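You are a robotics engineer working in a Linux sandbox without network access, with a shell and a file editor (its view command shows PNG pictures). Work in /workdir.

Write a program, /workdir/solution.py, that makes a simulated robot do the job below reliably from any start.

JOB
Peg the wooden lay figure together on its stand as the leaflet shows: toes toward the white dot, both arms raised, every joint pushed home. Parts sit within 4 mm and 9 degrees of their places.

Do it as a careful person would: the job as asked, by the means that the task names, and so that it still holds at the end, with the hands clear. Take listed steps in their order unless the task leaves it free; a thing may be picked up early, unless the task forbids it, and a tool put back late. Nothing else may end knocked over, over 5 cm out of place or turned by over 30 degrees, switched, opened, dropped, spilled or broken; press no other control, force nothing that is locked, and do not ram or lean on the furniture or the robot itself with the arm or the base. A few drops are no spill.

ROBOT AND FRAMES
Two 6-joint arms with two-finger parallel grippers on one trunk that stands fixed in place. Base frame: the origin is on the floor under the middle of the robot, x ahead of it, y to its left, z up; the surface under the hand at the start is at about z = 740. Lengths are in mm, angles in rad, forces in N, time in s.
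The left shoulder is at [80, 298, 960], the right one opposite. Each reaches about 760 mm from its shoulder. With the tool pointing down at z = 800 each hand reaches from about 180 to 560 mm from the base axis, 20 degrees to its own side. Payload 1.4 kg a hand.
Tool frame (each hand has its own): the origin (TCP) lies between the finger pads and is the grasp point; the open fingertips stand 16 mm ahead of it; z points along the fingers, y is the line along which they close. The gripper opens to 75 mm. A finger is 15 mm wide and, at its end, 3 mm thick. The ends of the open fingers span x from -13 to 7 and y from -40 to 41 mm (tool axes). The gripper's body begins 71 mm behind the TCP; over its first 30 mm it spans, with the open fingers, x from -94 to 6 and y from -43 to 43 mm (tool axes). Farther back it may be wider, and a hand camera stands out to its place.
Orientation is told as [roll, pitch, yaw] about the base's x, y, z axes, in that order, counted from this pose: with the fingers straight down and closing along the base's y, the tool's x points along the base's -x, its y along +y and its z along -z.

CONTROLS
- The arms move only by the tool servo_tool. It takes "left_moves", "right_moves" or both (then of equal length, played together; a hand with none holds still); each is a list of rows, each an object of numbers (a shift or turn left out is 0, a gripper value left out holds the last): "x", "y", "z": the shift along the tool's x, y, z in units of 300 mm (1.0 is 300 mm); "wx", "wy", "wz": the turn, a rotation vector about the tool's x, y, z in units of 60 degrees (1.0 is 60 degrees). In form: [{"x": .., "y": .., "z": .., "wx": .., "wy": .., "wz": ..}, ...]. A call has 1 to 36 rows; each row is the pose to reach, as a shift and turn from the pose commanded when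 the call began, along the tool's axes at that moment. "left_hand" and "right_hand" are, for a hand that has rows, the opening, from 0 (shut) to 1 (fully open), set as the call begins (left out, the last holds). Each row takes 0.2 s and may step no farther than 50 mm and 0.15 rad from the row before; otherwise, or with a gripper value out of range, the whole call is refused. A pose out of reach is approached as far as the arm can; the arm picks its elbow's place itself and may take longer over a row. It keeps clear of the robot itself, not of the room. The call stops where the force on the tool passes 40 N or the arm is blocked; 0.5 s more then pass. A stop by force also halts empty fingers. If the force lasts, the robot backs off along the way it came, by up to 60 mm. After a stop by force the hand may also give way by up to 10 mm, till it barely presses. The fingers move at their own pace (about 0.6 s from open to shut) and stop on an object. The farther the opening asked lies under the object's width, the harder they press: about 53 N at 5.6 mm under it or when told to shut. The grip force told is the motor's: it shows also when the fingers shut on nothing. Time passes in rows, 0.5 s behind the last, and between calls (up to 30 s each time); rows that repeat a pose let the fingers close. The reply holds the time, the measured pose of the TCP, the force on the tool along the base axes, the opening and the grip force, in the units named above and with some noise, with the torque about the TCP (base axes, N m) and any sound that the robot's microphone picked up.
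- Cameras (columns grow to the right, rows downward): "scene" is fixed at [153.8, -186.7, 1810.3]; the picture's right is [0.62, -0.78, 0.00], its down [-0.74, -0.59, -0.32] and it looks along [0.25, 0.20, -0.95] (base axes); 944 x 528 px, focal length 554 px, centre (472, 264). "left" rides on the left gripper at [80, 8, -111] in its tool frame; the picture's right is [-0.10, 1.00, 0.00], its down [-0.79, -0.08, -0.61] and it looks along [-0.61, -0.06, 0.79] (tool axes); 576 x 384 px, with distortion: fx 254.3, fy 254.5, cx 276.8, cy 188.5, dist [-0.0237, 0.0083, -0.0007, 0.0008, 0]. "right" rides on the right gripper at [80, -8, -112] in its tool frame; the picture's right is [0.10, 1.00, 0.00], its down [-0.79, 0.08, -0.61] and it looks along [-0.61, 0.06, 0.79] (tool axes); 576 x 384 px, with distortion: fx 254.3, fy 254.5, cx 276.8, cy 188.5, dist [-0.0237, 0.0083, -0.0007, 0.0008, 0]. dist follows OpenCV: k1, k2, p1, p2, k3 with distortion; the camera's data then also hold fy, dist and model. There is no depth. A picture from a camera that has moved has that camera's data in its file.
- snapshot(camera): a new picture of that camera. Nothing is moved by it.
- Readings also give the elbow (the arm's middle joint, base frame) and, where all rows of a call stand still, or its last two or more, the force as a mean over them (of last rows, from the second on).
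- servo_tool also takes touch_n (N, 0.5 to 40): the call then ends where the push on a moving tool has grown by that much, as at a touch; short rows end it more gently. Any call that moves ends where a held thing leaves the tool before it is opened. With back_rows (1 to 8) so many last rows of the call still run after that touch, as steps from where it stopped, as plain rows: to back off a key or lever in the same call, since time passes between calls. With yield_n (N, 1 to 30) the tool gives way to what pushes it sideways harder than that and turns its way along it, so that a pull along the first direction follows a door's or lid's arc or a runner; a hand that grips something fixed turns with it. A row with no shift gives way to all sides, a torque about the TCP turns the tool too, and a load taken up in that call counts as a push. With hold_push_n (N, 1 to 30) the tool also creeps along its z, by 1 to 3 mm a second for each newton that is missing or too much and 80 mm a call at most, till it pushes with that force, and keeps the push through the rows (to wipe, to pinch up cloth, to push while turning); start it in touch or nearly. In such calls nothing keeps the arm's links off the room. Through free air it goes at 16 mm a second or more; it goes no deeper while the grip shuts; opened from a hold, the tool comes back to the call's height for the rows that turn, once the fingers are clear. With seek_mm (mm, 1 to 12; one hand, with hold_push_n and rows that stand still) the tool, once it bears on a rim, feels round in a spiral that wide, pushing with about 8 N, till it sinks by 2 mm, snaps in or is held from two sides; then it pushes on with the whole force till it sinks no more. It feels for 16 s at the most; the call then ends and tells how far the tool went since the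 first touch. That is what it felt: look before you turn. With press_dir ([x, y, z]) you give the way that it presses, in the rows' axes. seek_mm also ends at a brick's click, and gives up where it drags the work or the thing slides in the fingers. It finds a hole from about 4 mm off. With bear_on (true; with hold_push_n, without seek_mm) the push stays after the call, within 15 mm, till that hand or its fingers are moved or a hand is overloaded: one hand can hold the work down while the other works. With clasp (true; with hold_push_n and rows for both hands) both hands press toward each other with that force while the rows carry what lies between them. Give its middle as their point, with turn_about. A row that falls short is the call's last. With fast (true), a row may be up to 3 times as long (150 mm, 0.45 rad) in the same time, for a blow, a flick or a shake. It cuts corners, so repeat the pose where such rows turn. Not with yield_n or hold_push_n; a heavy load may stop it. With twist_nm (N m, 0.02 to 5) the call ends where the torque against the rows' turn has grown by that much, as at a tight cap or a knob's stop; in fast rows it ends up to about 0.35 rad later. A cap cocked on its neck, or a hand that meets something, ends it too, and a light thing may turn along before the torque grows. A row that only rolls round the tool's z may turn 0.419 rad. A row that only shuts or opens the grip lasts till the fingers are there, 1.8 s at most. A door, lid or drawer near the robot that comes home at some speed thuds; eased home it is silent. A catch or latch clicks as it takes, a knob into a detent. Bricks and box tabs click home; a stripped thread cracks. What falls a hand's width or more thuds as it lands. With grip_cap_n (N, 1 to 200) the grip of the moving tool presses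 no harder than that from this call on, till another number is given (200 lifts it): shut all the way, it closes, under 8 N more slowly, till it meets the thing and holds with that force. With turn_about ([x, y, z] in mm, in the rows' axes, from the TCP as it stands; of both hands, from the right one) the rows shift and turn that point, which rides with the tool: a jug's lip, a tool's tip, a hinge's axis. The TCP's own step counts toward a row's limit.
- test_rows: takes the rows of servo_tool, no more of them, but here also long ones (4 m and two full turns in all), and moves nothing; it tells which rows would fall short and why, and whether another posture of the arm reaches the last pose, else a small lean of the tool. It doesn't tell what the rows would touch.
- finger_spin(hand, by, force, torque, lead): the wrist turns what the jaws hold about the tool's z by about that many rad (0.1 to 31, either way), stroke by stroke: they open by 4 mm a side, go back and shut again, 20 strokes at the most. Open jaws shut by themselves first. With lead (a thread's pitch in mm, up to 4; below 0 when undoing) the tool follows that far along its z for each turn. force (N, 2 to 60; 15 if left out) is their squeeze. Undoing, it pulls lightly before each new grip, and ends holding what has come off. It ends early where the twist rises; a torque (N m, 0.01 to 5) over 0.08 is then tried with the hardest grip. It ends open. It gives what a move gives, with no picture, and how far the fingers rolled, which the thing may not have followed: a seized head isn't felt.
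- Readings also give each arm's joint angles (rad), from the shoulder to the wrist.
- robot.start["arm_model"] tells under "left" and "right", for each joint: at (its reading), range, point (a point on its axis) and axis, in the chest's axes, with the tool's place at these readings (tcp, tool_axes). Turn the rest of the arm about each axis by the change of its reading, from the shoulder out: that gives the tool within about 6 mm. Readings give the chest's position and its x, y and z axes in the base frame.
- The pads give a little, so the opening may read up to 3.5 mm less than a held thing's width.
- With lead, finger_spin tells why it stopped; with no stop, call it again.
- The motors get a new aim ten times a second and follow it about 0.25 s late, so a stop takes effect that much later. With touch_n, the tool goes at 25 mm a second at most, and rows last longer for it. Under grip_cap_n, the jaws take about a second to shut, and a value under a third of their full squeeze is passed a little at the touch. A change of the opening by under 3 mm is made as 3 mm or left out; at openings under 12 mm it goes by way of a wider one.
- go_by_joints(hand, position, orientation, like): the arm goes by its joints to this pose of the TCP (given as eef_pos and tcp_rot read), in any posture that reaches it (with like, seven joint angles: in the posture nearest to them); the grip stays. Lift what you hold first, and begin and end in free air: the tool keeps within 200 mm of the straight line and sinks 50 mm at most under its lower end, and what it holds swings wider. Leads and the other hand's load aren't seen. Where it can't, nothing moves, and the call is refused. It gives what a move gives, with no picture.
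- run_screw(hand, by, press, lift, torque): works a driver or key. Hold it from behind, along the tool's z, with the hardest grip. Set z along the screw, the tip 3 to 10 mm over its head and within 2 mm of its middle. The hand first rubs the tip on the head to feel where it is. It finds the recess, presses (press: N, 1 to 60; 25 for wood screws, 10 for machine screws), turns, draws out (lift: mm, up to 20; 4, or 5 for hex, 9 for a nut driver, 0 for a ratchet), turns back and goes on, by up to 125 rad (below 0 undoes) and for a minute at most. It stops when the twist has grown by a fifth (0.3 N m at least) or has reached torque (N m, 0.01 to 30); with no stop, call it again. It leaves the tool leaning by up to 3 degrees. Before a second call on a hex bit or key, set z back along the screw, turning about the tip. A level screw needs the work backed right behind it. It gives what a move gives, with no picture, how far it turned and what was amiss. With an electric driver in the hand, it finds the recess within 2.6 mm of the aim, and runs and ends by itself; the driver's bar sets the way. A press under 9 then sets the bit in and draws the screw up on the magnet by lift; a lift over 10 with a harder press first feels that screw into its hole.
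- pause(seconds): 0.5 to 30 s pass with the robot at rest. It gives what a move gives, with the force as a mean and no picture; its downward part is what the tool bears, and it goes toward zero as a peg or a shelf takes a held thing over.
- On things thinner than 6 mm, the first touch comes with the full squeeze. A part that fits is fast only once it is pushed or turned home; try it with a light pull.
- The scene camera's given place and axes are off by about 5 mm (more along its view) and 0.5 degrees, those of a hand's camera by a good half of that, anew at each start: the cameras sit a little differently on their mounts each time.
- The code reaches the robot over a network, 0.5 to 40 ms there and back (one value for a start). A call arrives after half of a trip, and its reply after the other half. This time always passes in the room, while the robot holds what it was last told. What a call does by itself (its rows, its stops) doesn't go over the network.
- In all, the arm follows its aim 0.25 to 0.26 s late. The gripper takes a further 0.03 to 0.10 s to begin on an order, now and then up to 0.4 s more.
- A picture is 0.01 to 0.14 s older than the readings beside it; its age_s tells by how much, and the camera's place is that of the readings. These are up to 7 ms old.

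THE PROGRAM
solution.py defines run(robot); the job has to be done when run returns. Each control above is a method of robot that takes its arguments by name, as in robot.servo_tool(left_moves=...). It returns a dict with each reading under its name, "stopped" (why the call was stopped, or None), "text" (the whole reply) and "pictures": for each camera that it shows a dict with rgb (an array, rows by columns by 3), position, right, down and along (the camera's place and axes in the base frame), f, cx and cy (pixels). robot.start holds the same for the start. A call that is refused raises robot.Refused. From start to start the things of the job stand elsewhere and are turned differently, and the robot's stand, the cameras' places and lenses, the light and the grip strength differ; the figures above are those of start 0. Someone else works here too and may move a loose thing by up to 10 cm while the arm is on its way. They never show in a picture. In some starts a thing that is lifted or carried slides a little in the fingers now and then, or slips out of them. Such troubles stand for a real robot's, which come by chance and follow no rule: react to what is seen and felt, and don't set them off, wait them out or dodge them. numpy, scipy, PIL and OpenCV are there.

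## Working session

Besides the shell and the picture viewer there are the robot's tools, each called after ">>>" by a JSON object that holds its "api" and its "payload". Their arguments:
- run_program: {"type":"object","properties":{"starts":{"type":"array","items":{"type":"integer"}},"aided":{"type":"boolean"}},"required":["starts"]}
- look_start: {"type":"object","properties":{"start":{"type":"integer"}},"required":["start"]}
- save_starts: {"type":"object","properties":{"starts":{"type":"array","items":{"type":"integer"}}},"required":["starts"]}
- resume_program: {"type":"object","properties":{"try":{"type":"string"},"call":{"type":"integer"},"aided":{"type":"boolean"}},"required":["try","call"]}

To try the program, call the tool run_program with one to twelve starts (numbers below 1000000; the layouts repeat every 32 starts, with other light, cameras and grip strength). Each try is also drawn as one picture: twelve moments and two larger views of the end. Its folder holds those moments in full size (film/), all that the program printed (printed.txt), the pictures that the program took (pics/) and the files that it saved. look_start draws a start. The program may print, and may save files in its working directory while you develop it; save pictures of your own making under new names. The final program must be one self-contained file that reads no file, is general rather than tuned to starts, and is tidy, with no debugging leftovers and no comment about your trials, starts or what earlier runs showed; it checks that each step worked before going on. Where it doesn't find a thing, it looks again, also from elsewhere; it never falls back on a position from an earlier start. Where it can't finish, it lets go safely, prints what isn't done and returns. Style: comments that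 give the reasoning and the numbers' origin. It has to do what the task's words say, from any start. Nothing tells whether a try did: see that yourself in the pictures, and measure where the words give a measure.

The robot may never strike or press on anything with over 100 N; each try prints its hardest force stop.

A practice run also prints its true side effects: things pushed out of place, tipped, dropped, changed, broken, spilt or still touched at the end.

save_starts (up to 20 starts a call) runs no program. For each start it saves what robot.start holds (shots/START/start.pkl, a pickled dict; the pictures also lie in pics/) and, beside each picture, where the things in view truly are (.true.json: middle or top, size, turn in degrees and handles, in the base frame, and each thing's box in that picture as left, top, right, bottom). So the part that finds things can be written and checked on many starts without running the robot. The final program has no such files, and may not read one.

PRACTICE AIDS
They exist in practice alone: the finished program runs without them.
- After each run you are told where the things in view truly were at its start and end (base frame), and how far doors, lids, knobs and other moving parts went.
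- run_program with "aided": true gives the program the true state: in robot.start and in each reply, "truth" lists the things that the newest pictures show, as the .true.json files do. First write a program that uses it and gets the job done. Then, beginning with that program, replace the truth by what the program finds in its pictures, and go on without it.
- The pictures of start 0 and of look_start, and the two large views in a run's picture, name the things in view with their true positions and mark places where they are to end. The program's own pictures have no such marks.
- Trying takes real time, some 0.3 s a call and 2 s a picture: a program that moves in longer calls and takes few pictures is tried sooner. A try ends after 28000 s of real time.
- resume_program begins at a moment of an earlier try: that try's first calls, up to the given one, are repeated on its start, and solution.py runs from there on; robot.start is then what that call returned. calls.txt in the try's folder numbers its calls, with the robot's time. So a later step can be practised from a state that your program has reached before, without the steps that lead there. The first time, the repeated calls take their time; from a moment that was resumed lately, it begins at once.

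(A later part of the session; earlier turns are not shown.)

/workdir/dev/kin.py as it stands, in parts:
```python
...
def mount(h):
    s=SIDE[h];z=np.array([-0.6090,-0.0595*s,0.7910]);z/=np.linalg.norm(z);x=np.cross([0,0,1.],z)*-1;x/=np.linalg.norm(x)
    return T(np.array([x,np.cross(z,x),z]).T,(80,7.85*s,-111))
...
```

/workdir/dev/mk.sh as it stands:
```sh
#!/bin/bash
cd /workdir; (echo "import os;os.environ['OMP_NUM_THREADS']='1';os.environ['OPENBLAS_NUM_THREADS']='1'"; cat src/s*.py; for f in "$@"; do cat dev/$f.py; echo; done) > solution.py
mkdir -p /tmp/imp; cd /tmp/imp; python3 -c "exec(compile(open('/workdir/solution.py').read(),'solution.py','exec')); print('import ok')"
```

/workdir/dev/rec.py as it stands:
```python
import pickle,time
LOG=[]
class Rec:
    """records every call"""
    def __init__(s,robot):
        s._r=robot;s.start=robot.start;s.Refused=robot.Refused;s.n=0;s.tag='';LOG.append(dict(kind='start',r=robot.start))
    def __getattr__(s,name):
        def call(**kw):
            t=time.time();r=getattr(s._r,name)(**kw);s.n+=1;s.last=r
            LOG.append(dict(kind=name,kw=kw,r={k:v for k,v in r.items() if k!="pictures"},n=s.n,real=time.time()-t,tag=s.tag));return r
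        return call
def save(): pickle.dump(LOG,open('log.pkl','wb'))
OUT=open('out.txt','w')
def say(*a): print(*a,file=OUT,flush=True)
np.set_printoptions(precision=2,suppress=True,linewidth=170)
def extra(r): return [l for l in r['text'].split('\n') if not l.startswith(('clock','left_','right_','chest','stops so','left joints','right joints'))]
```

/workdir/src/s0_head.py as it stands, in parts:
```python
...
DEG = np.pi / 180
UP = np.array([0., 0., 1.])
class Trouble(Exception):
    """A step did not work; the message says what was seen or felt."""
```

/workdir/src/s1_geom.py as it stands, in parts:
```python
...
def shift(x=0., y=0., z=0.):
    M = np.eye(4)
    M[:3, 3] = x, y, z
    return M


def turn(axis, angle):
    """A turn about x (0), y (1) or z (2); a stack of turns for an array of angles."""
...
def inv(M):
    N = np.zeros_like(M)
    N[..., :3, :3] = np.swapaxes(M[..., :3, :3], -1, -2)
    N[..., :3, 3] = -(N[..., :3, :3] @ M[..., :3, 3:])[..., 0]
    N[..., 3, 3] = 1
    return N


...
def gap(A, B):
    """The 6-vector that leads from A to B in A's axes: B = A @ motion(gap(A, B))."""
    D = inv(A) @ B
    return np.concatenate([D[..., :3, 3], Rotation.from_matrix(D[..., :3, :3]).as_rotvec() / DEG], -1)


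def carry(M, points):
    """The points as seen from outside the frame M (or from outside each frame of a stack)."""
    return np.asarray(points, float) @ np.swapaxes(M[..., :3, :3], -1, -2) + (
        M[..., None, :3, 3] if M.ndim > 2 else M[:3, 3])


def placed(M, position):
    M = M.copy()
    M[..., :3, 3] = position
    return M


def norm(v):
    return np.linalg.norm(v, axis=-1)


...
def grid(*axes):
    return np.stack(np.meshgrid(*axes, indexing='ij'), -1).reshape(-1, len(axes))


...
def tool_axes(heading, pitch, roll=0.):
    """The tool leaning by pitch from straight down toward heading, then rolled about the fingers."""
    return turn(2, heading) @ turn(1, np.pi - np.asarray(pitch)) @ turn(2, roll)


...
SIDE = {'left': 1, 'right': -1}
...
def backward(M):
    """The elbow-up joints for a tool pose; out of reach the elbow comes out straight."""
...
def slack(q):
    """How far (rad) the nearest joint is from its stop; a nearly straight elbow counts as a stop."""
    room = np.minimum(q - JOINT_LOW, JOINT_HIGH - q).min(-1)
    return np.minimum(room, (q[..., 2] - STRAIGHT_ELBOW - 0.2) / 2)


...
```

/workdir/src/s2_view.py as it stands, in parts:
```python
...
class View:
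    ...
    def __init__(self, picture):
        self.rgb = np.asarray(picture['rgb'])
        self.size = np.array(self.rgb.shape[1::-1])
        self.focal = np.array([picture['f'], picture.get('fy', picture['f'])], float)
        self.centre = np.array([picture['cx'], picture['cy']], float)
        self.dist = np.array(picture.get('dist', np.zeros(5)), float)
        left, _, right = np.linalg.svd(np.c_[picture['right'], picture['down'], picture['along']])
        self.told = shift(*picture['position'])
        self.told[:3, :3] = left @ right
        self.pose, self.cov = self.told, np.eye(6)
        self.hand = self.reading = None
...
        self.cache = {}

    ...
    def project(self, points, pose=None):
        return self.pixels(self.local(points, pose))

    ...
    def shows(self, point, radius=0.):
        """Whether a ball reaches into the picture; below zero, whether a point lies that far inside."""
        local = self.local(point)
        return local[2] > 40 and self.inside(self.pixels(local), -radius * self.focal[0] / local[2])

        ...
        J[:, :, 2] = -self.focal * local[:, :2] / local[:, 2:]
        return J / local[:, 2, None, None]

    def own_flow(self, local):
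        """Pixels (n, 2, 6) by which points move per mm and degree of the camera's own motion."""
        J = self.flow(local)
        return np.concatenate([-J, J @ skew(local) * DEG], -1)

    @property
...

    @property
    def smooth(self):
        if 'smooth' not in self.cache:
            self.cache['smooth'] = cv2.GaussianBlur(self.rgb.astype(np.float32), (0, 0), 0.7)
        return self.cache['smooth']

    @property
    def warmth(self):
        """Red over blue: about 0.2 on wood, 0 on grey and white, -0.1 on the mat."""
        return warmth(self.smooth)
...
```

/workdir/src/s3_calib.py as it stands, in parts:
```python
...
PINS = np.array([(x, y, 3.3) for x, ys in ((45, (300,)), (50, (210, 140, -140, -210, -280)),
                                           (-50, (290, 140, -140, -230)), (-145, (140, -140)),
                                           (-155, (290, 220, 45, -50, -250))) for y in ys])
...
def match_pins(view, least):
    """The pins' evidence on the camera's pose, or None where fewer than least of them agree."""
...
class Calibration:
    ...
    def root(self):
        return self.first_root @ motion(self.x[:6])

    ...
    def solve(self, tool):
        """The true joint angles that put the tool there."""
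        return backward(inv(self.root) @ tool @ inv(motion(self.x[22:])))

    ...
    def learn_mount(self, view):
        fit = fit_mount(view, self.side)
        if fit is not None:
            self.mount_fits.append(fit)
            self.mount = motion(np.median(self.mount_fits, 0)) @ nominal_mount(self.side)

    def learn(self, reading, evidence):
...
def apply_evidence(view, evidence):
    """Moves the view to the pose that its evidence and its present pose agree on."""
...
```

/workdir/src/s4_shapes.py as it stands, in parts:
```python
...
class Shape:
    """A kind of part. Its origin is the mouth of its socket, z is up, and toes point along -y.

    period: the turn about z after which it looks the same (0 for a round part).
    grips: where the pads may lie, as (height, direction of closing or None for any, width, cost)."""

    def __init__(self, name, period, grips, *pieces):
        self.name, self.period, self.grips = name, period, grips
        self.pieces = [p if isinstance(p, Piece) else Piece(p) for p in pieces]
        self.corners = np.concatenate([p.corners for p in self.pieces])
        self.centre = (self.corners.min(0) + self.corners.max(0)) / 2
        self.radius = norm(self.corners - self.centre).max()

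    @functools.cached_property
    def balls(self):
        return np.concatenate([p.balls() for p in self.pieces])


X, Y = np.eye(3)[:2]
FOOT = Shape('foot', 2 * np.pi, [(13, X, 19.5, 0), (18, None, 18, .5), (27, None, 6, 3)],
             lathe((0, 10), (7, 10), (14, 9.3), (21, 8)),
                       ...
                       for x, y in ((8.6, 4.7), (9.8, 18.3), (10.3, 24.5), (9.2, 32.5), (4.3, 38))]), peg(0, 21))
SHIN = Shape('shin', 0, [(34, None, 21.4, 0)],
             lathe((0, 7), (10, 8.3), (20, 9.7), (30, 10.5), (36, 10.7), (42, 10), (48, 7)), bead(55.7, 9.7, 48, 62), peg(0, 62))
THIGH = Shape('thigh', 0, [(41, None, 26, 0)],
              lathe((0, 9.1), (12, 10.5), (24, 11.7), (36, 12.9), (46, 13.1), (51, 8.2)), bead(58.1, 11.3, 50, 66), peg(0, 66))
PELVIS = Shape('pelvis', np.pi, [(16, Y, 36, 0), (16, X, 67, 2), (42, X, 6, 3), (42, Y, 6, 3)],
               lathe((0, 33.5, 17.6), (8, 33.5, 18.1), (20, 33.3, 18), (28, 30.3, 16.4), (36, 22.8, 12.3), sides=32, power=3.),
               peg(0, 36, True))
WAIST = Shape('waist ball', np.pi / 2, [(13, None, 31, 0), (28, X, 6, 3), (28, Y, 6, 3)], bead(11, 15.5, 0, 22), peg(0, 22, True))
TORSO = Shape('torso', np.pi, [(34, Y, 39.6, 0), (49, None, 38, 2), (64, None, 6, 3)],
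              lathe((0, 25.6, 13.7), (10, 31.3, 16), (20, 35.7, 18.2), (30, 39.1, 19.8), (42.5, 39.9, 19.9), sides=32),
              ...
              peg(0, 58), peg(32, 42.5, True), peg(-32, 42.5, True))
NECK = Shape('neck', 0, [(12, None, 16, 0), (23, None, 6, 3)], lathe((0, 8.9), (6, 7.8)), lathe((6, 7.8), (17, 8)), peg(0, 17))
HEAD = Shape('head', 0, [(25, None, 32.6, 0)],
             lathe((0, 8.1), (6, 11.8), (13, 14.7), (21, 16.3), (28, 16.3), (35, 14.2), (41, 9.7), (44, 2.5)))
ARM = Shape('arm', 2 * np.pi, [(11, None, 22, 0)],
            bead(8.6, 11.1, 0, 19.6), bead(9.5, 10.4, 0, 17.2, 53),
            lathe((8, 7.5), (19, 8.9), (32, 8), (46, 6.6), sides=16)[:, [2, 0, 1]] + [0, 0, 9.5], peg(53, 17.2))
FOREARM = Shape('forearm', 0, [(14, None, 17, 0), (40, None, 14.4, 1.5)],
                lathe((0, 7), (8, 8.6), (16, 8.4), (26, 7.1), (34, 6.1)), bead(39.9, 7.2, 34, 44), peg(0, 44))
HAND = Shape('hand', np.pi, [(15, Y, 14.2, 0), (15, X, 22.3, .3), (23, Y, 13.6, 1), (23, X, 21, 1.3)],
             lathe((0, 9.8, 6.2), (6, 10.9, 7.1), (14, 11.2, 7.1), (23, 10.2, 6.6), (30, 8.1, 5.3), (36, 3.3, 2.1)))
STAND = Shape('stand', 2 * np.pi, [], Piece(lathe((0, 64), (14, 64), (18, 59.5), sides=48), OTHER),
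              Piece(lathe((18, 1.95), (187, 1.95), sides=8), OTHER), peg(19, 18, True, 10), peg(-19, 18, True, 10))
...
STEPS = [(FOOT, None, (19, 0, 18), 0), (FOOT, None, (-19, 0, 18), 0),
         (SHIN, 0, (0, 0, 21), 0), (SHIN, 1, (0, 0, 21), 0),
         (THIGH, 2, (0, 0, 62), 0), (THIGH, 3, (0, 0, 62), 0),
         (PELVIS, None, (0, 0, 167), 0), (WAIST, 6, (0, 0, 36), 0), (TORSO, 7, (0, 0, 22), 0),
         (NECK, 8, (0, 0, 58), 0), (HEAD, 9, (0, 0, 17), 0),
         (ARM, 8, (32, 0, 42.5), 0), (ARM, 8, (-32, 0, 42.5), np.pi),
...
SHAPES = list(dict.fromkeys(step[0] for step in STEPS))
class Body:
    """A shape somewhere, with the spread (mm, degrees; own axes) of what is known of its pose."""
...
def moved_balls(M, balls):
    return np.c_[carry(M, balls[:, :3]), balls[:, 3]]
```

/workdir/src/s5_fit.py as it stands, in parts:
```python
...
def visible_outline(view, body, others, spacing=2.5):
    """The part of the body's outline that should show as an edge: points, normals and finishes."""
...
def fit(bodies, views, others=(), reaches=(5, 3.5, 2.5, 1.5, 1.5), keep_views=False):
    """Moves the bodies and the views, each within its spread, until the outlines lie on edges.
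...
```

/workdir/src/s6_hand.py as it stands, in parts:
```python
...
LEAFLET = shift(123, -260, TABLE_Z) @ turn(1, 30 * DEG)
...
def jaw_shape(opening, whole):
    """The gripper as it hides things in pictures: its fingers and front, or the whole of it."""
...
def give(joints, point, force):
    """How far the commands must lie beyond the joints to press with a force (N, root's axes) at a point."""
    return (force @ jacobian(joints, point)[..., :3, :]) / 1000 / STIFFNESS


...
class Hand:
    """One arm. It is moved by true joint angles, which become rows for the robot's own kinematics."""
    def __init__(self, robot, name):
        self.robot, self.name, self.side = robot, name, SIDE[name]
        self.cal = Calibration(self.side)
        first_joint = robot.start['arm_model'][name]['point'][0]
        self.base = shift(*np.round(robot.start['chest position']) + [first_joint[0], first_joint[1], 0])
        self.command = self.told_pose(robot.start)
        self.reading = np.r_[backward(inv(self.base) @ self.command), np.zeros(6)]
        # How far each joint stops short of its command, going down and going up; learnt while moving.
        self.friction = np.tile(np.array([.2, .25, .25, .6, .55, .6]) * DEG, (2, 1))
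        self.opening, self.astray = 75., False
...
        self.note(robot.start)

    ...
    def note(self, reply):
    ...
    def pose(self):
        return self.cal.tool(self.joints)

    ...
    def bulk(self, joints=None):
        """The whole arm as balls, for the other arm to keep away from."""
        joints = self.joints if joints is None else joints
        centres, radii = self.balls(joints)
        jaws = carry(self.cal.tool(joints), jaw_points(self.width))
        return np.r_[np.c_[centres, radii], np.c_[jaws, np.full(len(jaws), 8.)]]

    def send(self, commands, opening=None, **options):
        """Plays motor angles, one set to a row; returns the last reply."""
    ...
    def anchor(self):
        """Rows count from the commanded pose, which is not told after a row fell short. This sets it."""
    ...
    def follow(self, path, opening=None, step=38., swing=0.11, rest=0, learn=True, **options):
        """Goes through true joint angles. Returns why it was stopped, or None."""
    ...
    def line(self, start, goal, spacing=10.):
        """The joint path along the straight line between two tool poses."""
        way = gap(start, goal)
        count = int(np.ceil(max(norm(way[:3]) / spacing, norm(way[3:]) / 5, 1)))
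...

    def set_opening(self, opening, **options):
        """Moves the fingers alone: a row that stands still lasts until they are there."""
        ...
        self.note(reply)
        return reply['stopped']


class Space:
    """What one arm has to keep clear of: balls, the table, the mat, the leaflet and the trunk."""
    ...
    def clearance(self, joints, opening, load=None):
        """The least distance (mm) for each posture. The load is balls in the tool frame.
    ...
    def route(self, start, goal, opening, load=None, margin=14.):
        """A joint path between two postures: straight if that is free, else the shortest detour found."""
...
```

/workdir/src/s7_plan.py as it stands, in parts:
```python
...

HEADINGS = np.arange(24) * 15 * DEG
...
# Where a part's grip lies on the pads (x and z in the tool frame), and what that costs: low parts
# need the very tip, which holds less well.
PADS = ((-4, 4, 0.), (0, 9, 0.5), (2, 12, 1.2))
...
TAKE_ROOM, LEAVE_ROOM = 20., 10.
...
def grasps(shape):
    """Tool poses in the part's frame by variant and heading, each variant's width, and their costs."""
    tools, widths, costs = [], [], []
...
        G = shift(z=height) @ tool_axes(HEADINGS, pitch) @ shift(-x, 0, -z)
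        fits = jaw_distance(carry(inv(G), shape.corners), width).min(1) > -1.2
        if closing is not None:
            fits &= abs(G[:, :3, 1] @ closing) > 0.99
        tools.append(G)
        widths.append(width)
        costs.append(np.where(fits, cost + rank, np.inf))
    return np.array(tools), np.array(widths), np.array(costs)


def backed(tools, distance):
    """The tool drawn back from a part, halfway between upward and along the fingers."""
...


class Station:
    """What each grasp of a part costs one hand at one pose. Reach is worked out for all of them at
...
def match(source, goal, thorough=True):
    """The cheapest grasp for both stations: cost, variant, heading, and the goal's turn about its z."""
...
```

```bash
cd /workdir; python3 - <<'E'
s=open('/workdir/src/s4_shapes.py').read()
s=s.replace("grips: (place, direction of closing or None for any level one, width) where the pads may lie.","grips: where the pads may lie, as (height, direction of closing or None for any, width, cost).")
s=s.replace("[((0, 0, 13), X, 19.5), ((0, 0, 18), None, 18)]","[(13, X, 19.5, 0), (18, None, 18, .5), (27, None, 6, 3)]")
s=s.replace("[((0, 0, 34), None, 21.4)]","[(34, None, 21.4, 0)]").replace("[((0, 0, 41), None, 26)]","[(41, None, 26, 0)]")
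s=s.replace("[((0, 0, 16), Y, 36)]","[(16, Y, 36, 0), (16, X, 67, 2), (42, X, 6, 3), (42, Y, 6, 3)]")
s=s.replace("[((0, 0, 13), None, 31)]","[(13, None, 31, 0), (28, X, 6, 3), (28, Y, 6, 3)]")
s=s.replace("[((0, 0, 34), Y, 39.6)]","[(34, Y, 39.6, 0), (49, None, 38, 2), (64, None, 6, 3)]")
s=s.replace("[((0, 0, 12), None, 16)]","[(12, None, 16, 0), (23, None, 6, 3)]").replace("[((0, 0, 25), None, 32.6)]","[(25, None, 32.6, 0)]")
s=s.replace("[((0, 0, 11), Y, 22), ((20, 0, 11), Y, 17.8)]","[(11, None, 22, 0)]")
s=s.replace("[((0, 0, 14), None, 17)]","[(14, None, 17, 0), (40, None, 14.4, 1.5)]")
s=s.replace("[((0, 0, 15), Y, 14.2), ((0, 0, 15), X, 22.3)]","[(15, Y, 14.2, 0), (15, X, 22.3, .3), (23, Y, 13.6, 1), (23, X, 21, 1.3)]")
open('/workdir/src/s4_shapes.py','w').write(s)
s=open('/workdir/src/s7_plan.py').read()
s=s.replace('''    for (rank, (place, closing, width)), (x, z, cost), pitch in itertools.product(
            enumerate(shape.grips), PADS, np.arange(-60, 121, 7.5) * DEG):
        G = shift(*place) @''','''    for (height, closing, width, rank), (x, z, cost), pitch in itertools.product(shape.grips, PADS, PITCHES):
        G = shift(z=height) @''')
s=s.replace("HEADINGS = np.arange(24) * 15 * DEG\n","HEADINGS = np.arange(24) * 15 * DEG\nPITCHES = np.arange(-60, 121, 7.5) * DEG\n")
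open('/workdir/src/s7_plan.py','w').write(s)
s=open('/workdir/src/s2_view.py').read()
s=s.replace("        self.screens = []\n","        self.own_jaws, self.other_jaws = [], []\n")
s=s.replace("    @property\n    def smooth(self):",'''    @property
    def screens(self):
        """The grippers that hide things; the camera's own one moves with it."""
        return [Body(jaws.shape, self.pose @ jaws.pose) for jaws in self.own_jaws] + self.other_jaws

    @property
    def smooth(self):''')
open('/workdir/src/s2_view.py','w').write(s)
E
cat > src/s8_bench.py <<'E'
# ---------------------------------------------------------------------------------------------
# The bench: what stands where, and getting the arms and their cameras about among it
# ---------------------------------------------------------------------------------------------

# What the survey looks at with the left hand (the right one mirrors it): the place on the mat, the
# distance, and the turn from the arm's own direction and the dip of the line of sight in degrees.
SURVEY = (((-125, 300), 300, 0, 80), ((-125, 260), 300, 45, 58), ((35, 300), 310, 30, 60),
          ((135, 280), 310, -17, 55), ((105, 120), 310, 30, 50), ((-25, 100), 300, -30, 62),
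          ((-135, 80), 300, -17, 82), ((-95, 170), 290, -45, 48), ((5, 220), 330, 0, 36))
PIN_BALLS = np.c_[PINS, np.full(len(PINS), 4.)]


def sight(hand, target, distance, heading, dip, below=19 * DEG):
    """Tool poses whose camera sees the target below the fingers, where they hide nothing."""
    heading, dip, distance = np.broadcast_arrays(heading, dip, distance)
    tools = tool_axes(heading, 52.3 * DEG - dip + below)
    way = np.stack([np.cos(heading) * np.cos(dip), np.sin(heading) * np.cos(dip), -np.sin(dip)], -1)
    return placed(tools, target - distance[..., None] * way - tools[..., :3, :3] @ hand.cal.mount[:3, 3])


class Bench:
    def __init__(self, robot):
        self.robot = robot
        self.hands = [Hand(robot, name) for name in SIDE]
        self.stand = Body(STAND, turn(2, -np.pi / 2), (2, 2, .2, .2, .2, 5))
        self.loose, self.seated = [], {}
        # Until the survey has found the parts, anything up to a thigh's height may stand anywhere.
        self.unknown = np.c_[grid(np.arange(-260, 260, 80), np.arange(-440, 441, 80), [0]), np.full(84, 90.)]

    def other(self, hand):
        return self.hands[hand is self.hands[0]]

    @property
    def figure(self):
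        return [self.stand] + list(self.seated.values())

    def space(self, hand, without=(), alone=False):
        """The room for one arm; alone leaves out the other arm, which can be sent away."""
        balls = [body.balls for body in self.figure + self.loose if body not in without] + [PIN_BALLS, self.unknown]
        if not alone:
            balls.append(self.other(hand).bulk() + [0, 0, 0, 12])
        return Space(hand, np.concatenate(balls), LEAFLET)

    def look(self, hand, picture=None, learn=True):
        """A picture, placed by the arm's calibration and the pins in it, from which the calibration learns."""
        view, cal, other = hand.look(picture), hand.cal, self.other(hand)
        if hand.width > 74 and len(cal.mount_fits) < 7:
            cal.learn_mount(view)
            cal.place(view)
        view.evidence = match_pins(view, 6 if len(cal.evidence) < 2 else 4) if learn else None
        if view.evidence:
            cal.learn(view.reading, view.evidence)
            cal.place(view)
            apply_evidence(view, view.evidence)
        view.own_jaws = [Body(jaw_shape(round(hand.width), False), inv(cal.mount))]
        view.other_jaws = [Body(jaw_shape(round(other.width), True), other.pose)]
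        return view

    def travel(self, hand, joints, opening=None):
        """Takes the arm through free air to a posture."""
        if hand.astray:
            hand.anchor()
        load = None if hand.held is None else moved_balls(hand.hold, hand.held.shape.balls)
        width = max(hand.width, opening or 0)
        path = self.space(hand).route(hand.joints, joints, width, load)
        if path is None and not self.parked(self.other(hand)) and self.other(hand).held is None:
            self.park(self.other(hand), ask=False)
            path = self.space(hand).route(hand.joints, joints, width, load)
        if path is None:
            raise Trouble(f'the {hand.name} arm finds no free way')
        stopped = hand.follow(path[1:], opening, rest=1)
        if stopped:
            raise Trouble(f'the {hand.name} arm was stopped on its way: {stopped}')

    def parking(self, hand):
        return hand.cal.solve(hand.from_base @ placed(tool_axes(0.35 * hand.side, 0.2), (255, 390 * hand.side, 1000)))

    def parked(self, hand):
        return abs(hand.joints - self.parking(hand)).max() < 0.1

    def park(self, hand, ask=True):
        if not self.parked(hand):
            self.travel(hand, self.parking(hand))

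    def find_board(self, hand):
        """Looks from high up, going by the robot's own frame, until two pictures have shown the pins."""
        views = [self.look(hand, self.robot.start['pictures'][hand.name])]
        for place, heading, pitch in (((330, 230, 1010), -.1, .2), ((380, 150, 1020), -.3, .3),
                                      ((300, 330, 1000), .1, .2), ((270, 130, 1000), -.4, 0),
                                      ((400, 260, 1010), 0, .1), ((260, 240, 990), -.2, 0)):
            if len(hand.cal.evidence) >= 2:
                break
            tool = placed(tool_axes(heading * hand.side, pitch), np.array(place) * [1, hand.side, 1])
            hand.follow(backward(inv(hand.base) @ tool), rest=1)
            views.append(self.look(hand))
        if len(hand.cal.evidence) < 2:
            raise Trouble(f'the {hand.name} camera does not find the board')
        hand.follow(self.parking(hand))
        return views

    def survey(self, hand):
        """Pictures of one half of the table from many sides."""
        views = []
        for place, distance, swing, dip in SURVEY:
            target = np.array([place[0], place[1] * hand.side, 0.])
            out = target - hand.cal.root[:3, 3]
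            share, change = grid([1, .7, .4, 0], [0, 8, -8, 16, -16]).T
            joints = hand.cal.solve(sight(hand, target, distance, np.arctan2(out[1], out[0]) +
                                          share * swing * hand.side * DEG, (dip + change) * DEG))
            fine = (slack(joints) > 0.06) & (self.space(hand).clearance(joints, 75) > 15)
            if fine.any():
                try:
                    self.travel(hand, joints[fine.argmax()], 75)
                except Trouble:
                    continue
                views.append(self.look(hand))
        self.park(hand)
        return views


E
python3 - <<'E'
s=open('/workdir/src/s6_hand.py').read()
s=s.replace("        self.opening, self.astray = 75., False\n","        self.opening, self.astray = 75., False\n        # The part in the fingers, and its pose in the tool frame.\n        self.held = self.hold = None\n")
open('/workdir/src/s6_hand.py','w').write(s)
E
cat > dev/e6.py <<'E'
CEN={'foot':(0,-14,16.5),'arm':(26.2,0,14.5)}
BYNAME={s.name:s for s in SHAPES+[STAND]}
def pic(view,bodies,name):
    im=cv2.resize(view.rgb,None,fx=2,fy=2,interpolation=cv2.INTER_CUBIC)
    for b in bodies:
        if not view.shows(b.centre,b.shape.radius): continue
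        p,_,_=visible_outline(view,b,bodies)
        for q in view.project(carry(b.pose,p))*2+.5: cv2.circle(im,tuple(np.round(q*16).astype(int).tolist()),12,(0,255,0),-1,cv2.LINE_AA,4)
    cv2.imwrite(name+'.jpg',im[::-1,::-1,::-1])
class Exp(Bench):
    def truth(s):
        T=s.robot.snapshot(camera='scene')['truth'];return [t for t in T]
    def show(s,names):
        say('   truth',[(t['name'][7:],np.round(np.array(t['centre'])-s.origin).tolist(),t['yaw'],t['tilt']) for t in s.truth() if t['name'][7:] in names+['stand'] and norm((np.array(t['centre'])-s.origin)[:2])<120])
    def start(s):
        views=[v for h in s.hands for v in s.find_board(h)]
        for h in s.hands: views+=s.survey(h)
        for v in views:
            v.hand.cal.place(v)
            if v.evidence: apply_evidence(v,v.evidence)
        s.truth()
        T=list({(t['name'],tuple(t['centre'])):t for e in LOG for t in e['r'].get('truth',[]) if e['kind']!='start'}.values())
        b=[t for t in T if t['name']=='figure board'][0]['centre'];s.origin=np.array([b[0]+60,b[1],751.])
        for t in T:
            n=t['name'][7:]
            if n in BYNAME and n!='stand':
                R=turn(2,t['yaw']*DEG);M=placed(R,np.array(t['centre'])-s.origin-R[:3,:3]@np.array(CEN.get(n,(0,0,0))));M[2,3]=t['foot_top_z'][0]-751
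                s.loose.append(Body(BYNAME[n],M,(1.5,1.5,.2,.2,.2,2)))
        s.unknown=np.zeros((0,4));fit([s.stand],views,s.loose);say('stand',gap(turn(2,-np.pi/2),s.stand.pose),s.stand.support);s.stand.spread=np.array([.5,.5,.2,.2,.2,1])
    def slot(s,i):
        sh,par,off,yaw=STEPS[i];return (s.stand if par is None else s.seated[par]).pose@shift(*off)@turn(2,yaw)
    def plan(s,i):
        best=(np.inf,)
        for h in s.hands:
            for part in s.loose:
                if part.shape is STEPS[i][0]:
                    sp=s.space(h,[part],True);m=match(Station(sp,part),Station(sp,Body(part.shape,s.slot(i)),True))
                    if m[0]<best[0]: best=m+(h,part)
        return best
    def settle(s,h,tool,tol=.8):
        for k in range(3):
            st=h.follow(h.line(h.pose,tool),rest=1,learn=k==0)
            if st or norm(gap(h.pose,tool)[:3])<tol: break
        return st
    def pick(s,h,part,G,width):
        s.travel(h,h.cal.solve(backed(part.pose@G,50)),min(width+TAKE_ROOM,75))
        v=s.look(h);p0=part.pose;fit([part],[v],s.loose+s.figure);say('  pre',gap(p0,part.pose),part.support,part.points)
        s.settle(h,part.pose@G,1.5);v=s.look(h);fit([part],[v],s.loose+s.figure,keep_views=True);say('  at',gap(part.pose@G,v.pose@inv(h.cal.mount)),part.support)
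        hold=inv(v.pose@inv(h.cal.mount))@part.pose
        h.set_opening(0);say('  width',h.width,width,h.squeeze);s.loose.remove(part);h.held,h.hold=part,hold
        h.follow(h.line(h.pose,shift(z=34)@h.pose),rest=1);s.measure_hold(h,s.look(h),(1.5,1.5,1.5,3,3,4));say('  hold',gap(inv(G),h.hold),part.support,part.points,np.sqrt(np.diag(part.cov)))
    def measure_hold(s,h,v,spread):
        part=h.held;tool=v.pose@inv(h.cal.mount);part.pose,part.spread=tool@h.hold,np.array(spread,float);cov=v.cov;v.cov=np.eye(6)*1e-6
        fit([part],[v],s.figure);v.cov=cov;h.hold=inv(tool)@part.pose
    def sense(s,h,i,turn_,name=None,learn=False):
        v=s.look(h,learn=learn);part=h.held
        if not learn: v.cov=v.cov+np.diag([1,1,1,.3,.3,.3])**2
        h0=h.hold;s.measure_hold(h,v,(.7,.7,.7,1.5,1.5,1.5));v0=v.pose
        for _ in range(2):
            fit(s.figure[-5:],[v],[part]+s.loose+s.figure[:-5],keep_views=True,reaches=(5,3,1.5));part.pose=v.pose@inv(h.cal.mount)@h.hold
        e=gap(s.slot(i)@turn(2,turn_),part.pose)
        if name: pic(v,[part]+s.figure,name)
        say('    e',e,'slip',gap(h0,h.hold),'cam',gap(v0,v.pose),'%.2f'%part.support,[round(b.support,2) for b in s.figure[-2:]]);return v.pose@inv(h.cal.mount)
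    def insert(s,h,i,turn_,width,miss=(0,0)):
        part=h.held;seat=lambda z:s.slot(i)@shift(miss[0],miss[1],z)@turn(2,turn_)@inv(h.hold);top=20 if part.shape is PELVIS else 12
        s.travel(h,h.cal.solve(seat(top+22)));s.settle(h,seat(top+4),1.5);fix=np.eye(4)
        for k in range(3):
            tool=s.sense(h,i,turn_,'%02d_hover'%i,True);fix=h.pose@inv(tool);d=gap(tool,seat(top+4))
            if norm(d[:3])<.8 and norm(d[3:])<1: break
            h.follow(h.line(h.pose,fix@seat(top+4)),rest=1,learn=False)
        for z in list(range(top-2,-2,-4)):
            st=h.follow(h.line(h.pose,fix@seat(z),4),rest=1,learn=False);d=gap(fix@seat(z)@h.hold,h.pose@h.hold)
            say('  z',z,'read',d,'F',h.force,st,extra(s.robot.last));s.sense(h,i,turn_)
            if d[2]>2.5: break
        q0=h.reading[:6];first=h.pose
        for F in (4,8,12,16,20,25,0):
            q=h.reading[:6] if F else q0
            if F: q=q+h.cal.solve(placed(first,np.r_[first[:2,3],h.pose[2,3]]))*0
            r=h.send([q+give(h.joints,carry(inv(h.cal.root),(h.pose@h.hold)[:3,3]),-F*UP)]*3);h.note(r)
            say('  F',F,'read',gap(fix@seat(0)@h.hold,h.pose@h.hold),'F',h.force,h.width,r['stopped'],extra(r));s.sense(h,i,turn_,'%02d_push%d'%(i,F) if F in(12,25) else None)
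            if r['stopped']: break
        h.set_opening(min(width+LEAVE_ROOM,75));s.settle(h,backed(h.pose,50),5)
        part.pose,part.spread=s.slot(i)@turn(2,turn_),np.array([1,1,3,1.5,1.5,3.]);h.held=None;v=s.look(h);fit(s.figure[-4:]+[part],[v],s.loose+s.figure[:-4]);pic(v,[part]+s.figure,'%02d_done'%i)
        say('  done',gap(s.slot(i)@turn(2,turn_),part.pose),part.support);part.spread=np.array([.4,.4,.3,.4,.4,1.]);s.seated[i]=part
        if part.shape.period<7: part.pose=part.pose@turn(2,-turn_)
        s.park(h);s.show([part.shape.name])
    def step(s,i,miss=(0,0)):
        t=time.time();b=s.plan(i)
        if b[0]==np.inf: say('no plan',i);return False
        c,k,a,tu,h,part=b;G,W,_=grasps(part.shape);say('STEP',i,part.shape.name,h.name,'cost %.1f variant %d pitch %.0f plan %.1fs'%(c,k//25,PITCHES[k%25]/DEG,time.time()-t),'call',s.robot.n)
        s.pick(h,part,G[k,a],W[k]);s.insert(h,i,tu,W[k],miss);return True
    def regrasp(s,i):
        best=(np.inf,);opts=[]
        for part in s.loose:
            if part.shape is not STEPS[i][0]: continue
            sp=[s.space(h,[part],True) for h in s.hands];src=[Station(x,part) for x in sp];goal=[Station(x,Body(part.shape,s.slot(i)),True) for x in sp]
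            balls=sp[0].balls;spots=grid(np.arange(-170,61,20.),np.arange(-300,301,20.));room=(cdist(spots,balls[:,:2])-balls[:,3]*np.where(balls[:,2]<8,-3,1)).min(1);room=np.minimum(room,norm(spots)-70);chosen=[]
            for j in np.argsort(-room):
                if all(norm(spots[j]-c)>90 for c in chosen) and len(chosen)<6: chosen.append(spots[j])
            for c in chosen:
                for yaw in np.arange(0,part.shape.period or .1,np.pi/6):
                    mid=[Station(x,Body(part.shape,shift(*c)@turn(2,yaw))) for x in sp]
                    opts.append((min(match(src[j],mid[j],False)[0] for j in (0,1))+min(match(mid[j],goal[j],False)[0] for j in (0,1)),part,src,mid,goal))
        for lb,part,src,mid,goal in sorted(opts,key=lambda o:o[0])[:40]:
            if lb>=best[0]: break
            m=min([match(src[j],mid[j])+(j,) for j in (0,1)],key=lambda m:m[0]);c=m[0]+min(match(mid[j],goal[j])[0] for j in (0,1))
            if c<best[0]: best=(c,m,part,mid[0].body.pose)
        if best[0]==np.inf: say('no regrasp');return False
        c,(_,k,a,tu,j),part,pose=best;h=s.hands[j];G,W,_=grasps(part.shape);say('REGRASP',part.shape.name,h.name,c,pose[:3,3]);s.pick(h,part,G[k,a],W[k]);pose=pose@turn(2,tu)
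        s.travel(h,h.cal.solve(shift(z=34)@pose@inv(h.hold)));s.settle(h,shift(z=4)@pose@inv(h.hold));s.settle(h,shift(z=-.5)@pose@inv(h.hold),3);h.set_opening(W[k]+TAKE_ROOM);s.settle(h,backed(h.pose,50),5)
        h.held=None;part.pose,part.spread=pose,np.array([2,2,.2,.2,.2,4]);s.loose.append(part);fit([part],[s.look(h)],s.loose);say('  put',gap(pose,part.pose),part.support);s.park(h);return True
def run(robot):
    robot=Rec(robot);s=Exp(robot);s.start()
    for i in range(7):
        if not(s.step(i) or s.regrasp(i) and s.step(i)): break
E
sed -i 's/LOG.append(dict(kind=name,kw=kw,r=r,/LOG.append(dict(kind=name,kw=kw,r={k:v for k,v in r.items() if k!="pictures"},/' dev/rec.py; dev/mk.sh rec e6
```

```text
import ok
```

>>> {"api": "run_program", "payload": {"starts": [0], "aided": true}}

```text
start 0: the program ran to its end; ended at 369 s after 343 calls; force stops 0; side effects: none; picture: runs/010_start0/film.png
truly, at the start (base frame, mm): figure foot middle [470.0, 405.0, 767.0], turned -90.0 degrees; figure foot middle [410.0, 1.0, 767.0], turned 33.0 degrees; figure shin middle [635.0, 268.0, 777.0], turned 5.0 degrees; figure shin middle [350.0, 65.0, 788.0], turned -87.0 degrees; figure thigh middle [551.0, 342.0, 790.0], turned -38.0 degrees; figure thigh middle [331.0, -84.0, 790.0], turned 55.0 degrees; figure pelvis middle [301.0, 221.0, 775.0], turned 165.0 degrees; figure waist ball middle [500.0, -91.0, 768.0], turned -3.0 degrees; figure torso middle [339.0, 443.0, 786.0], turned -79.0 degrees; figure neck middle [575.0, 279.0, 765.0], turned -2.0 degrees; figure head middle [504.0, -266.0, 773.0], turned 149.0 degrees; figure arm middle [376.0, 272.0, 766.0], turned -177.0 degrees; figure arm middle [390.0, -234.0, 766.0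], turned -118.0 degrees; figure forearm middle [396.0, 351.0, 779.0], turned -102.0 degrees; figure forearm middle [506.0, -161.0, 779.0], turned -2.0 degrees; figure hand middle [568.0, 407.0, 769.0], turned 62.0 degrees
truly, at the end (base frame, mm): figure foot middle [493.0, 61.0, 787.0], turned -90.0 degrees; figure foot middle [494.0, 99.0, 788.0], turned -90.0 degrees; figure shin middle [508.0, 104.0, 829.0], turned -91.0 degrees; figure shin middle [507.0, 61.0, 829.0], turned -64.0 degrees; figure thigh middle [509.0, 114.0, 893.0], turned -80.0 degrees; figure thigh middle [507.0, 60.0, 893.0], turned 79.0 degrees; figure pelvis middle [510.0, 102.0, 946.0], turned -91.0 degrees; figure waist ball middle [500.0, -91.0, 768.0], turned -3.0 degrees; figure torso middle [339.0, 443.0, 786.0], turned -79.0 degrees; figure neck middle [575.0, 279.0, 765.0], turned -2.0 degrees; figure head middle [504.0, -266.0, 773.0], turned 149.0 degrees; figure arm middle [376.0, 272.0, 766.0], turned -177.0 degrees; figure arm middle [390.0, -234.0, 766.0], turned -118.0 degrees; figure forearm middle [396.0, 351.0, 779.0], turned -102.0 degrees; figure forearm middle [506.0, -161.0, 779.0], turned -2.0 degrees; figure hand middle [568.0, 407.0, 769.0], turned 62.0 degrees
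```

```bash
cd /workdir; head -70 runs/010_start0/out.txt | cut -c1-220
```

```text
stand [-0.16  0.13 -0.09  0.03 -0.05  0.01] 0.8322773015281402
no plan 0
REGRASP foot left 6.661796752980174 [-110.   80.    0.]
  pre [-0.24  0.5  -0.03  0.02  0.02  0.2 ] 0.8214285714285714 79
  at [ 1.01 -1.02 -0.08  0.05 -0.02  0.03] 0.8775510204081632
  width 16.2 18.0 53.0
  hold [ 0.48  0.55 -2.03 -1.45 -6.55 -0.33] 0.8735632183908046 82 [0.29 0.14 0.66 0.99 0.66 0.53]
  put [ 0.99 -0.48 -0.04  0.02  0.03  0.54] 0.9302325581395349
STEP 0 foot right cost 5.7 variant 5 pitch 52 plan 2.1s call 59
  pre [-0.08  0.03 -0.14 -0.01 -0.01 -0.67] 0.9393939393939394 94
  at [ 0.22 -0.59 -1.07  0.06 -0.03 -0.37] 0.8796296296296297
  width 15.8 18.0 53.5
  hold [ 0.47 -0.09 -1.94  1.13  0.16 -2.04] 0.6237623762376238 96 [0.59 0.24 0.21 0.6  0.99 2.18]
    e [ 2.19  1.18 13.51 -0.66 -2.61 -0.31] slip [-0.03  0.17 -0.74 -0.58 -2.06 -0.49] cam [-1.19 -0.21 -0.06  0.07 -0.12 -0.16] 0.84 [np.float64(0.6)]
    e [ 0.24 -2.47 13.96 -1.45 -0.74 -2.15] slip [ 0.2  -0.15 -0.21 -0.56 -0.83 -0.41] cam [ 0.54 -0.72  0.48  0.13 -0.08  0.25] 0.95 [np.float64(0.61)]
    e [ 2.07 -0.15 15.27  0.02 -0.27  0.31] slip [-0.17 -0.02 -0.06 -0.12  0.09  0.22] cam [-0.11  0.24  0.17 -0.02  0.01 -0.02] 0.94 [np.float64(0.61)]
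  z 10 read [-0.68  0.99  1.42  0.17  0.12  0.01] F [-1.3 -1.3  3.8] None []
    e [ 1.04  2.1  12.57  0.34  0.35  0.9 ] slip [ 0.09 -0.08  0.02 -0.21 -0.07  0.44] cam [-1.31  0.64 -0.71 -0.36 -0.12 -0.19] 0.91 [np.float64(0.62)]
  z 6 read [-3.7   2.47  5.14  0.7   1.18  0.48] F [-0.2 -1.7  5.1] None []
    e [-1.17  4.14 12.48  1.05  1.09  1.03] slip [ 0.35 -0.06  0.05 -0.05 -0.54  0.05] cam [-1.54  0.67 -0.81 -0.44 -0.14 -0.19] 0.92 [np.float64(0.56)]
  F 4 read [-2.22  3.42 11.52  0.9   1.05  1.16] F [1.2 0.3 6. ] 15.7 None []
    e [-0.97  4.09 12.67  1.05  1.02  0.95] slip [ 0.25 -0.15  0.04 -0.31 -0.34  0.12] cam [-0.58  0.5  -0.08 -0.42 -0.05 -0.25] 0.91 [np.float64(0.61)]
  F 8 read [-1.29  3.95 11.57  0.6   0.69  0.96] F [1.3 1.4 7.9] 15.7 None []
    e [-0.46  3.85 12.21  0.76  1.26  1.29] slip [ 0.24 -0.13  0.01 -0.08 -0.04  0.11] cam [-0.41  0.17  0.17 -0.62 -0.02 -0.04] 0.89 [np.float64(0.54)]
  F 12 read [0.57 2.46 9.3  0.32 0.57 1.22] F [ 3.3  2.4 10.3] 15.7 None []
    e [0.92 2.97 8.36 0.35 0.25 3.01] slip [ 0.02 -0.06 -0.04 -0.09  0.    0.26] cam [-0.45  0.41  0.87 -0.01  0.16 -0.26] 0.91 [np.float64(0.31)]
  F 16 read [ 2.82  0.76  5.76 -0.14  0.2   2.87] F [ 1.7  4.1 13.5] 15.5 None []
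    e [ 4.63  0.17  3.74 -0.28  0.13  2.83] slip [ 0.1  -0.02  0.01  0.1   0.16  0.16] cam [-0.04 -0.2  -0.15  0.15 -0.03  0.02] 0.93 [np.float64(0.1)]
  F 20 read [ 4.56 -0.75  3.6  -0.24  0.2   2.91] F [ 3.4  4.8 16.9] 15.5 None []
    e [ 6.54 -1.02  2.59 -0.41  0.32  3.01] slip [ 0.08 -0.01  0.01  0.07  0.    0.14] cam [-0.18 -0.31 -1.02  0.02 -0.07  0.16] 0.90 [np.float64(0.21)]
  F 25 read [ 7.49 -2.64  0.44 -0.38 -0.08  2.84] F [ 0.7  3.  20.7] 15.7 None []
    e [ 7.73 -2.39 -0.03 -0.15  0.65  3.15] slip [-0.26  0.24  0.11  0.64  0.73  0.47] cam [-0.24  0.21  0.14  0.07 -0.09  0.2 ] 0.85 [np.float64(0.12)]
  F 0 read [-1.77  5.35 14.31  1.43  1.66  3.67] F [-3.3 -2.6  1.8] 15.7 None []
    e [-0.23  4.35 14.03  1.34  2.65  2.24] slip [-0.08 -0.27 -0.21 -0.05  1.63  0.39] cam [-0.22  1.27 -0.57  0.28 -0.17 -0.21] 0.90 [np.float64(0.64)]
  done [-0.19 -0.93 -0.53  0.65 -0.78  0.33] 0.2028985507246377
   truth [('foot', [-16.0, -19.0, 44.0], -100.0, 22)]
STEP 1 foot left cost 3.9 variant 5 pitch 52 plan 0.6s call 99
  pre [ 0.02  0.45 -0.12  0.    0.01 -0.14] 0.8854166666666666 91
  at [ 0.47 -0.94 -1.24 -0.51  0.01 -0.09] 0.8301886792452831
  width 16.0 18.0 52.9
  hold [-1.15  0.28 -2.39  0.04  2.56  3.76] 0.8210526315789474 90 [0.77 0.13 0.12 0.2  0.56 1.21]
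    e [-2.25 -0.92 15.42  0.46  2.76  0.84] slip [-0.43  0.03 -0.01  0.63  1.98  0.51] cam [-0.61 -0.    0.04  0.03  0.1  -0.04] 0.72 [np.float64(0.68), np.float64(0.0)]
    e [ 0.43  0.58 14.84  0.03  0.36  0.39] slip [-0.26 -0.05 -0.25 -0.45  0.03  0.35] cam [-0.31  0.03  0.6   0.19 -0.08 -0.04] 0.76 [np.float64(0.71), np.float64(0.08)]
    e [-0.09 -0.13 15.89  0.08 -0.15  0.62] slip [-0.25  0.07  0.03  0.17 -0.1   0.65] cam [-0.05  0.01  0.53  0.04 -0.05 -0.01] 0.77 [np.float64(0.69), np.float64(0.21)]
  z 10 read [-0.06 -0.3   0.09  0.11 -0.02  0.04] F [-1.3 -1.5  1.2] None []
    e [-0.38 -0.   10.09 -0.2  -0.86  0.29] slip [-0.13 -0.04 -0.07 -0.29 -0.38  0.05] cam [-0.24 -0.37 -0.07 -0.21  0.01 -0.03] 0.76 [np.float64(0.7), np.float64(0.0)]
  z 6 read [ 1.1  -0.02  1.1  -0.03 -0.4  -0.05] F [-2.3  0.6  1.5] None []
    e [ 0.17  0.26  7.16 -0.03  0.28  0.1 ] slip [-0.12 -0.09 -0.06  0.02  0.76  0.32] cam [-0.01  0.25 -0.45  0.03  0.   -0.01] 0.79 [np.float64(0.66), np.float64(0.0)]
  z 2 read [ 2.2  -0.91  2.93 -0.37 -0.8  -0.1 ] F [-0.8  0.   3.3] None []
    e [ 0.54  0.15  5.28 -0.46 -1.56  0.21] slip [ 0.12 -0.08  0.1  -0.18 -0.5   0.11] cam [ 0.06  0.3  -1.21 -0.08  0.09  0.03] 0.77 [np.float64(0.66), np.float64(0.0)]
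  F 4 read [ 1.73 -1.19  4.32 -0.63 -1.4   0.13] F [ 0.8 -0.1  4.2] 15.8 None []
    e [ 0.36  0.07  4.57 -0.71 -1.99  0.35] slip [ 0.05 -0.06 -0.09 -0.16 -0.02  0.17] cam [ 0.14 -0.57 -0.53 -0.3   0.05  0.09] 0.77 [np.float64(0.64), np.float64(0.0)]
  F 8 read [-0.14 -0.52  3.27 -0.75 -1.24  0.34] F [ 0.1 -1.1  5.8] 15.8 None []
    e [ 0.51 -0.11  3.95 -0.75 -1.81  0.12] slip [ 0.27  0.02  0.02  0.22  0.16 -0.4 ] cam [ 0.17 -0.63  0.9  -0.48  0.07 -0.1 ] 0.79 [np.float64(0.69), np.float64(0.0)]
  F 12 read [-1.14 -0.67  1.57 -0.65 -0.93  0.11] F [ 0.3 -1.2  8.5] 15.7 None []
    e [-0.06 -0.3   0.94 -1.16 -0.98 -0.03] slip [-0.01 -0.07 -0.07 -0.26 -0.36  0.1 ] cam [ 0.1   0.21  1.23  0.17 -0.05 -0.16] 0.82 [np.float64(0.38), np.float64(0.0)]
  F 16 read [-1.38 -1.57 -2.7  -0.91 -0.69 -0.07] F [ 1.4 -3.9 13.6] 15.7 None []
    e [-1.29 -0.54 -1.89 -1.26 -1.35 -0.52] slip [-0.17  0.03  0.38 -0.11 -0.04 -0.23] cam [-0.04 -0.77  0.31 -0.4   0.04 -0.19] 0.64 [np.float64(0.44), np.float64(0.0)]
  F 20 read [-1.62 -1.51 -3.24 -1.11 -0.75 -0.64] F [ 1.2 -1.4 20.3] 15.7 None []
    e [-2.18 -0.62 -2.99 -1.48 -1.48 -0.92] slip [-0.08  0.05  0.09  0.07  0.13  0.02] cam [ 0.19 -0.9  -0.34 -0.56  0.12 -0.2 ] 0.66 [np.float64(0.47), np.float64(0.0)]
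  F 25 read [-2.23 -2.73 -5.08 -1.55 -0.64 -1.03] F [-2.7 -0.8 24.6] 15.7 None []
    e [-3.31 -3.47 -6.23 -0.82 -0.34 -1.11] slip [-0.05  0.21  0.    0.46  0.09  0.  ] cam [-0.56  0.15 -0.19  0.22 -0.15  0.17] 0.50 [np.float64(0.28), np.float64(0.0)]
  F 0 read [ 1.33 -0.01  1.8  -0.4  -1.81 -1.03] F [ 4.9  0.1 -0.8] 15.7 None []
    e [ 1.47 -0.1   0.93 -0.44 -1.24 -1.86] slip [ 0.02 -0.09  0.02 -0.11  0.31 -0.91] cam [-0.39 -0.52  0.57  0.29 -0.09 -0.07] 0.86 [np.float64(0.61), np.float64(0.0)]
  done [-0.   -0.1   0.36 -0.05  0.51  0.31] 0.6216216216216216
   truth [('foot', [-16.0, -19.0, 44.0], -100.0, 22), ('foot', [-14.0, 19.0, 36.0], -90.0, 0)]
STEP 2 shin right cost 1.9 variant 0 pitch 60 plan 2.0s call 139
  pre [-2.49  0.6  -0.06  0.03 -0.05  0.6 ] 0.8990825688073395 104
  at [ 0.29  0.79 -0.73 -0.31 -0.04 -0.35] 0.8706896551724138
  width 19.6 21.4 53.0
```

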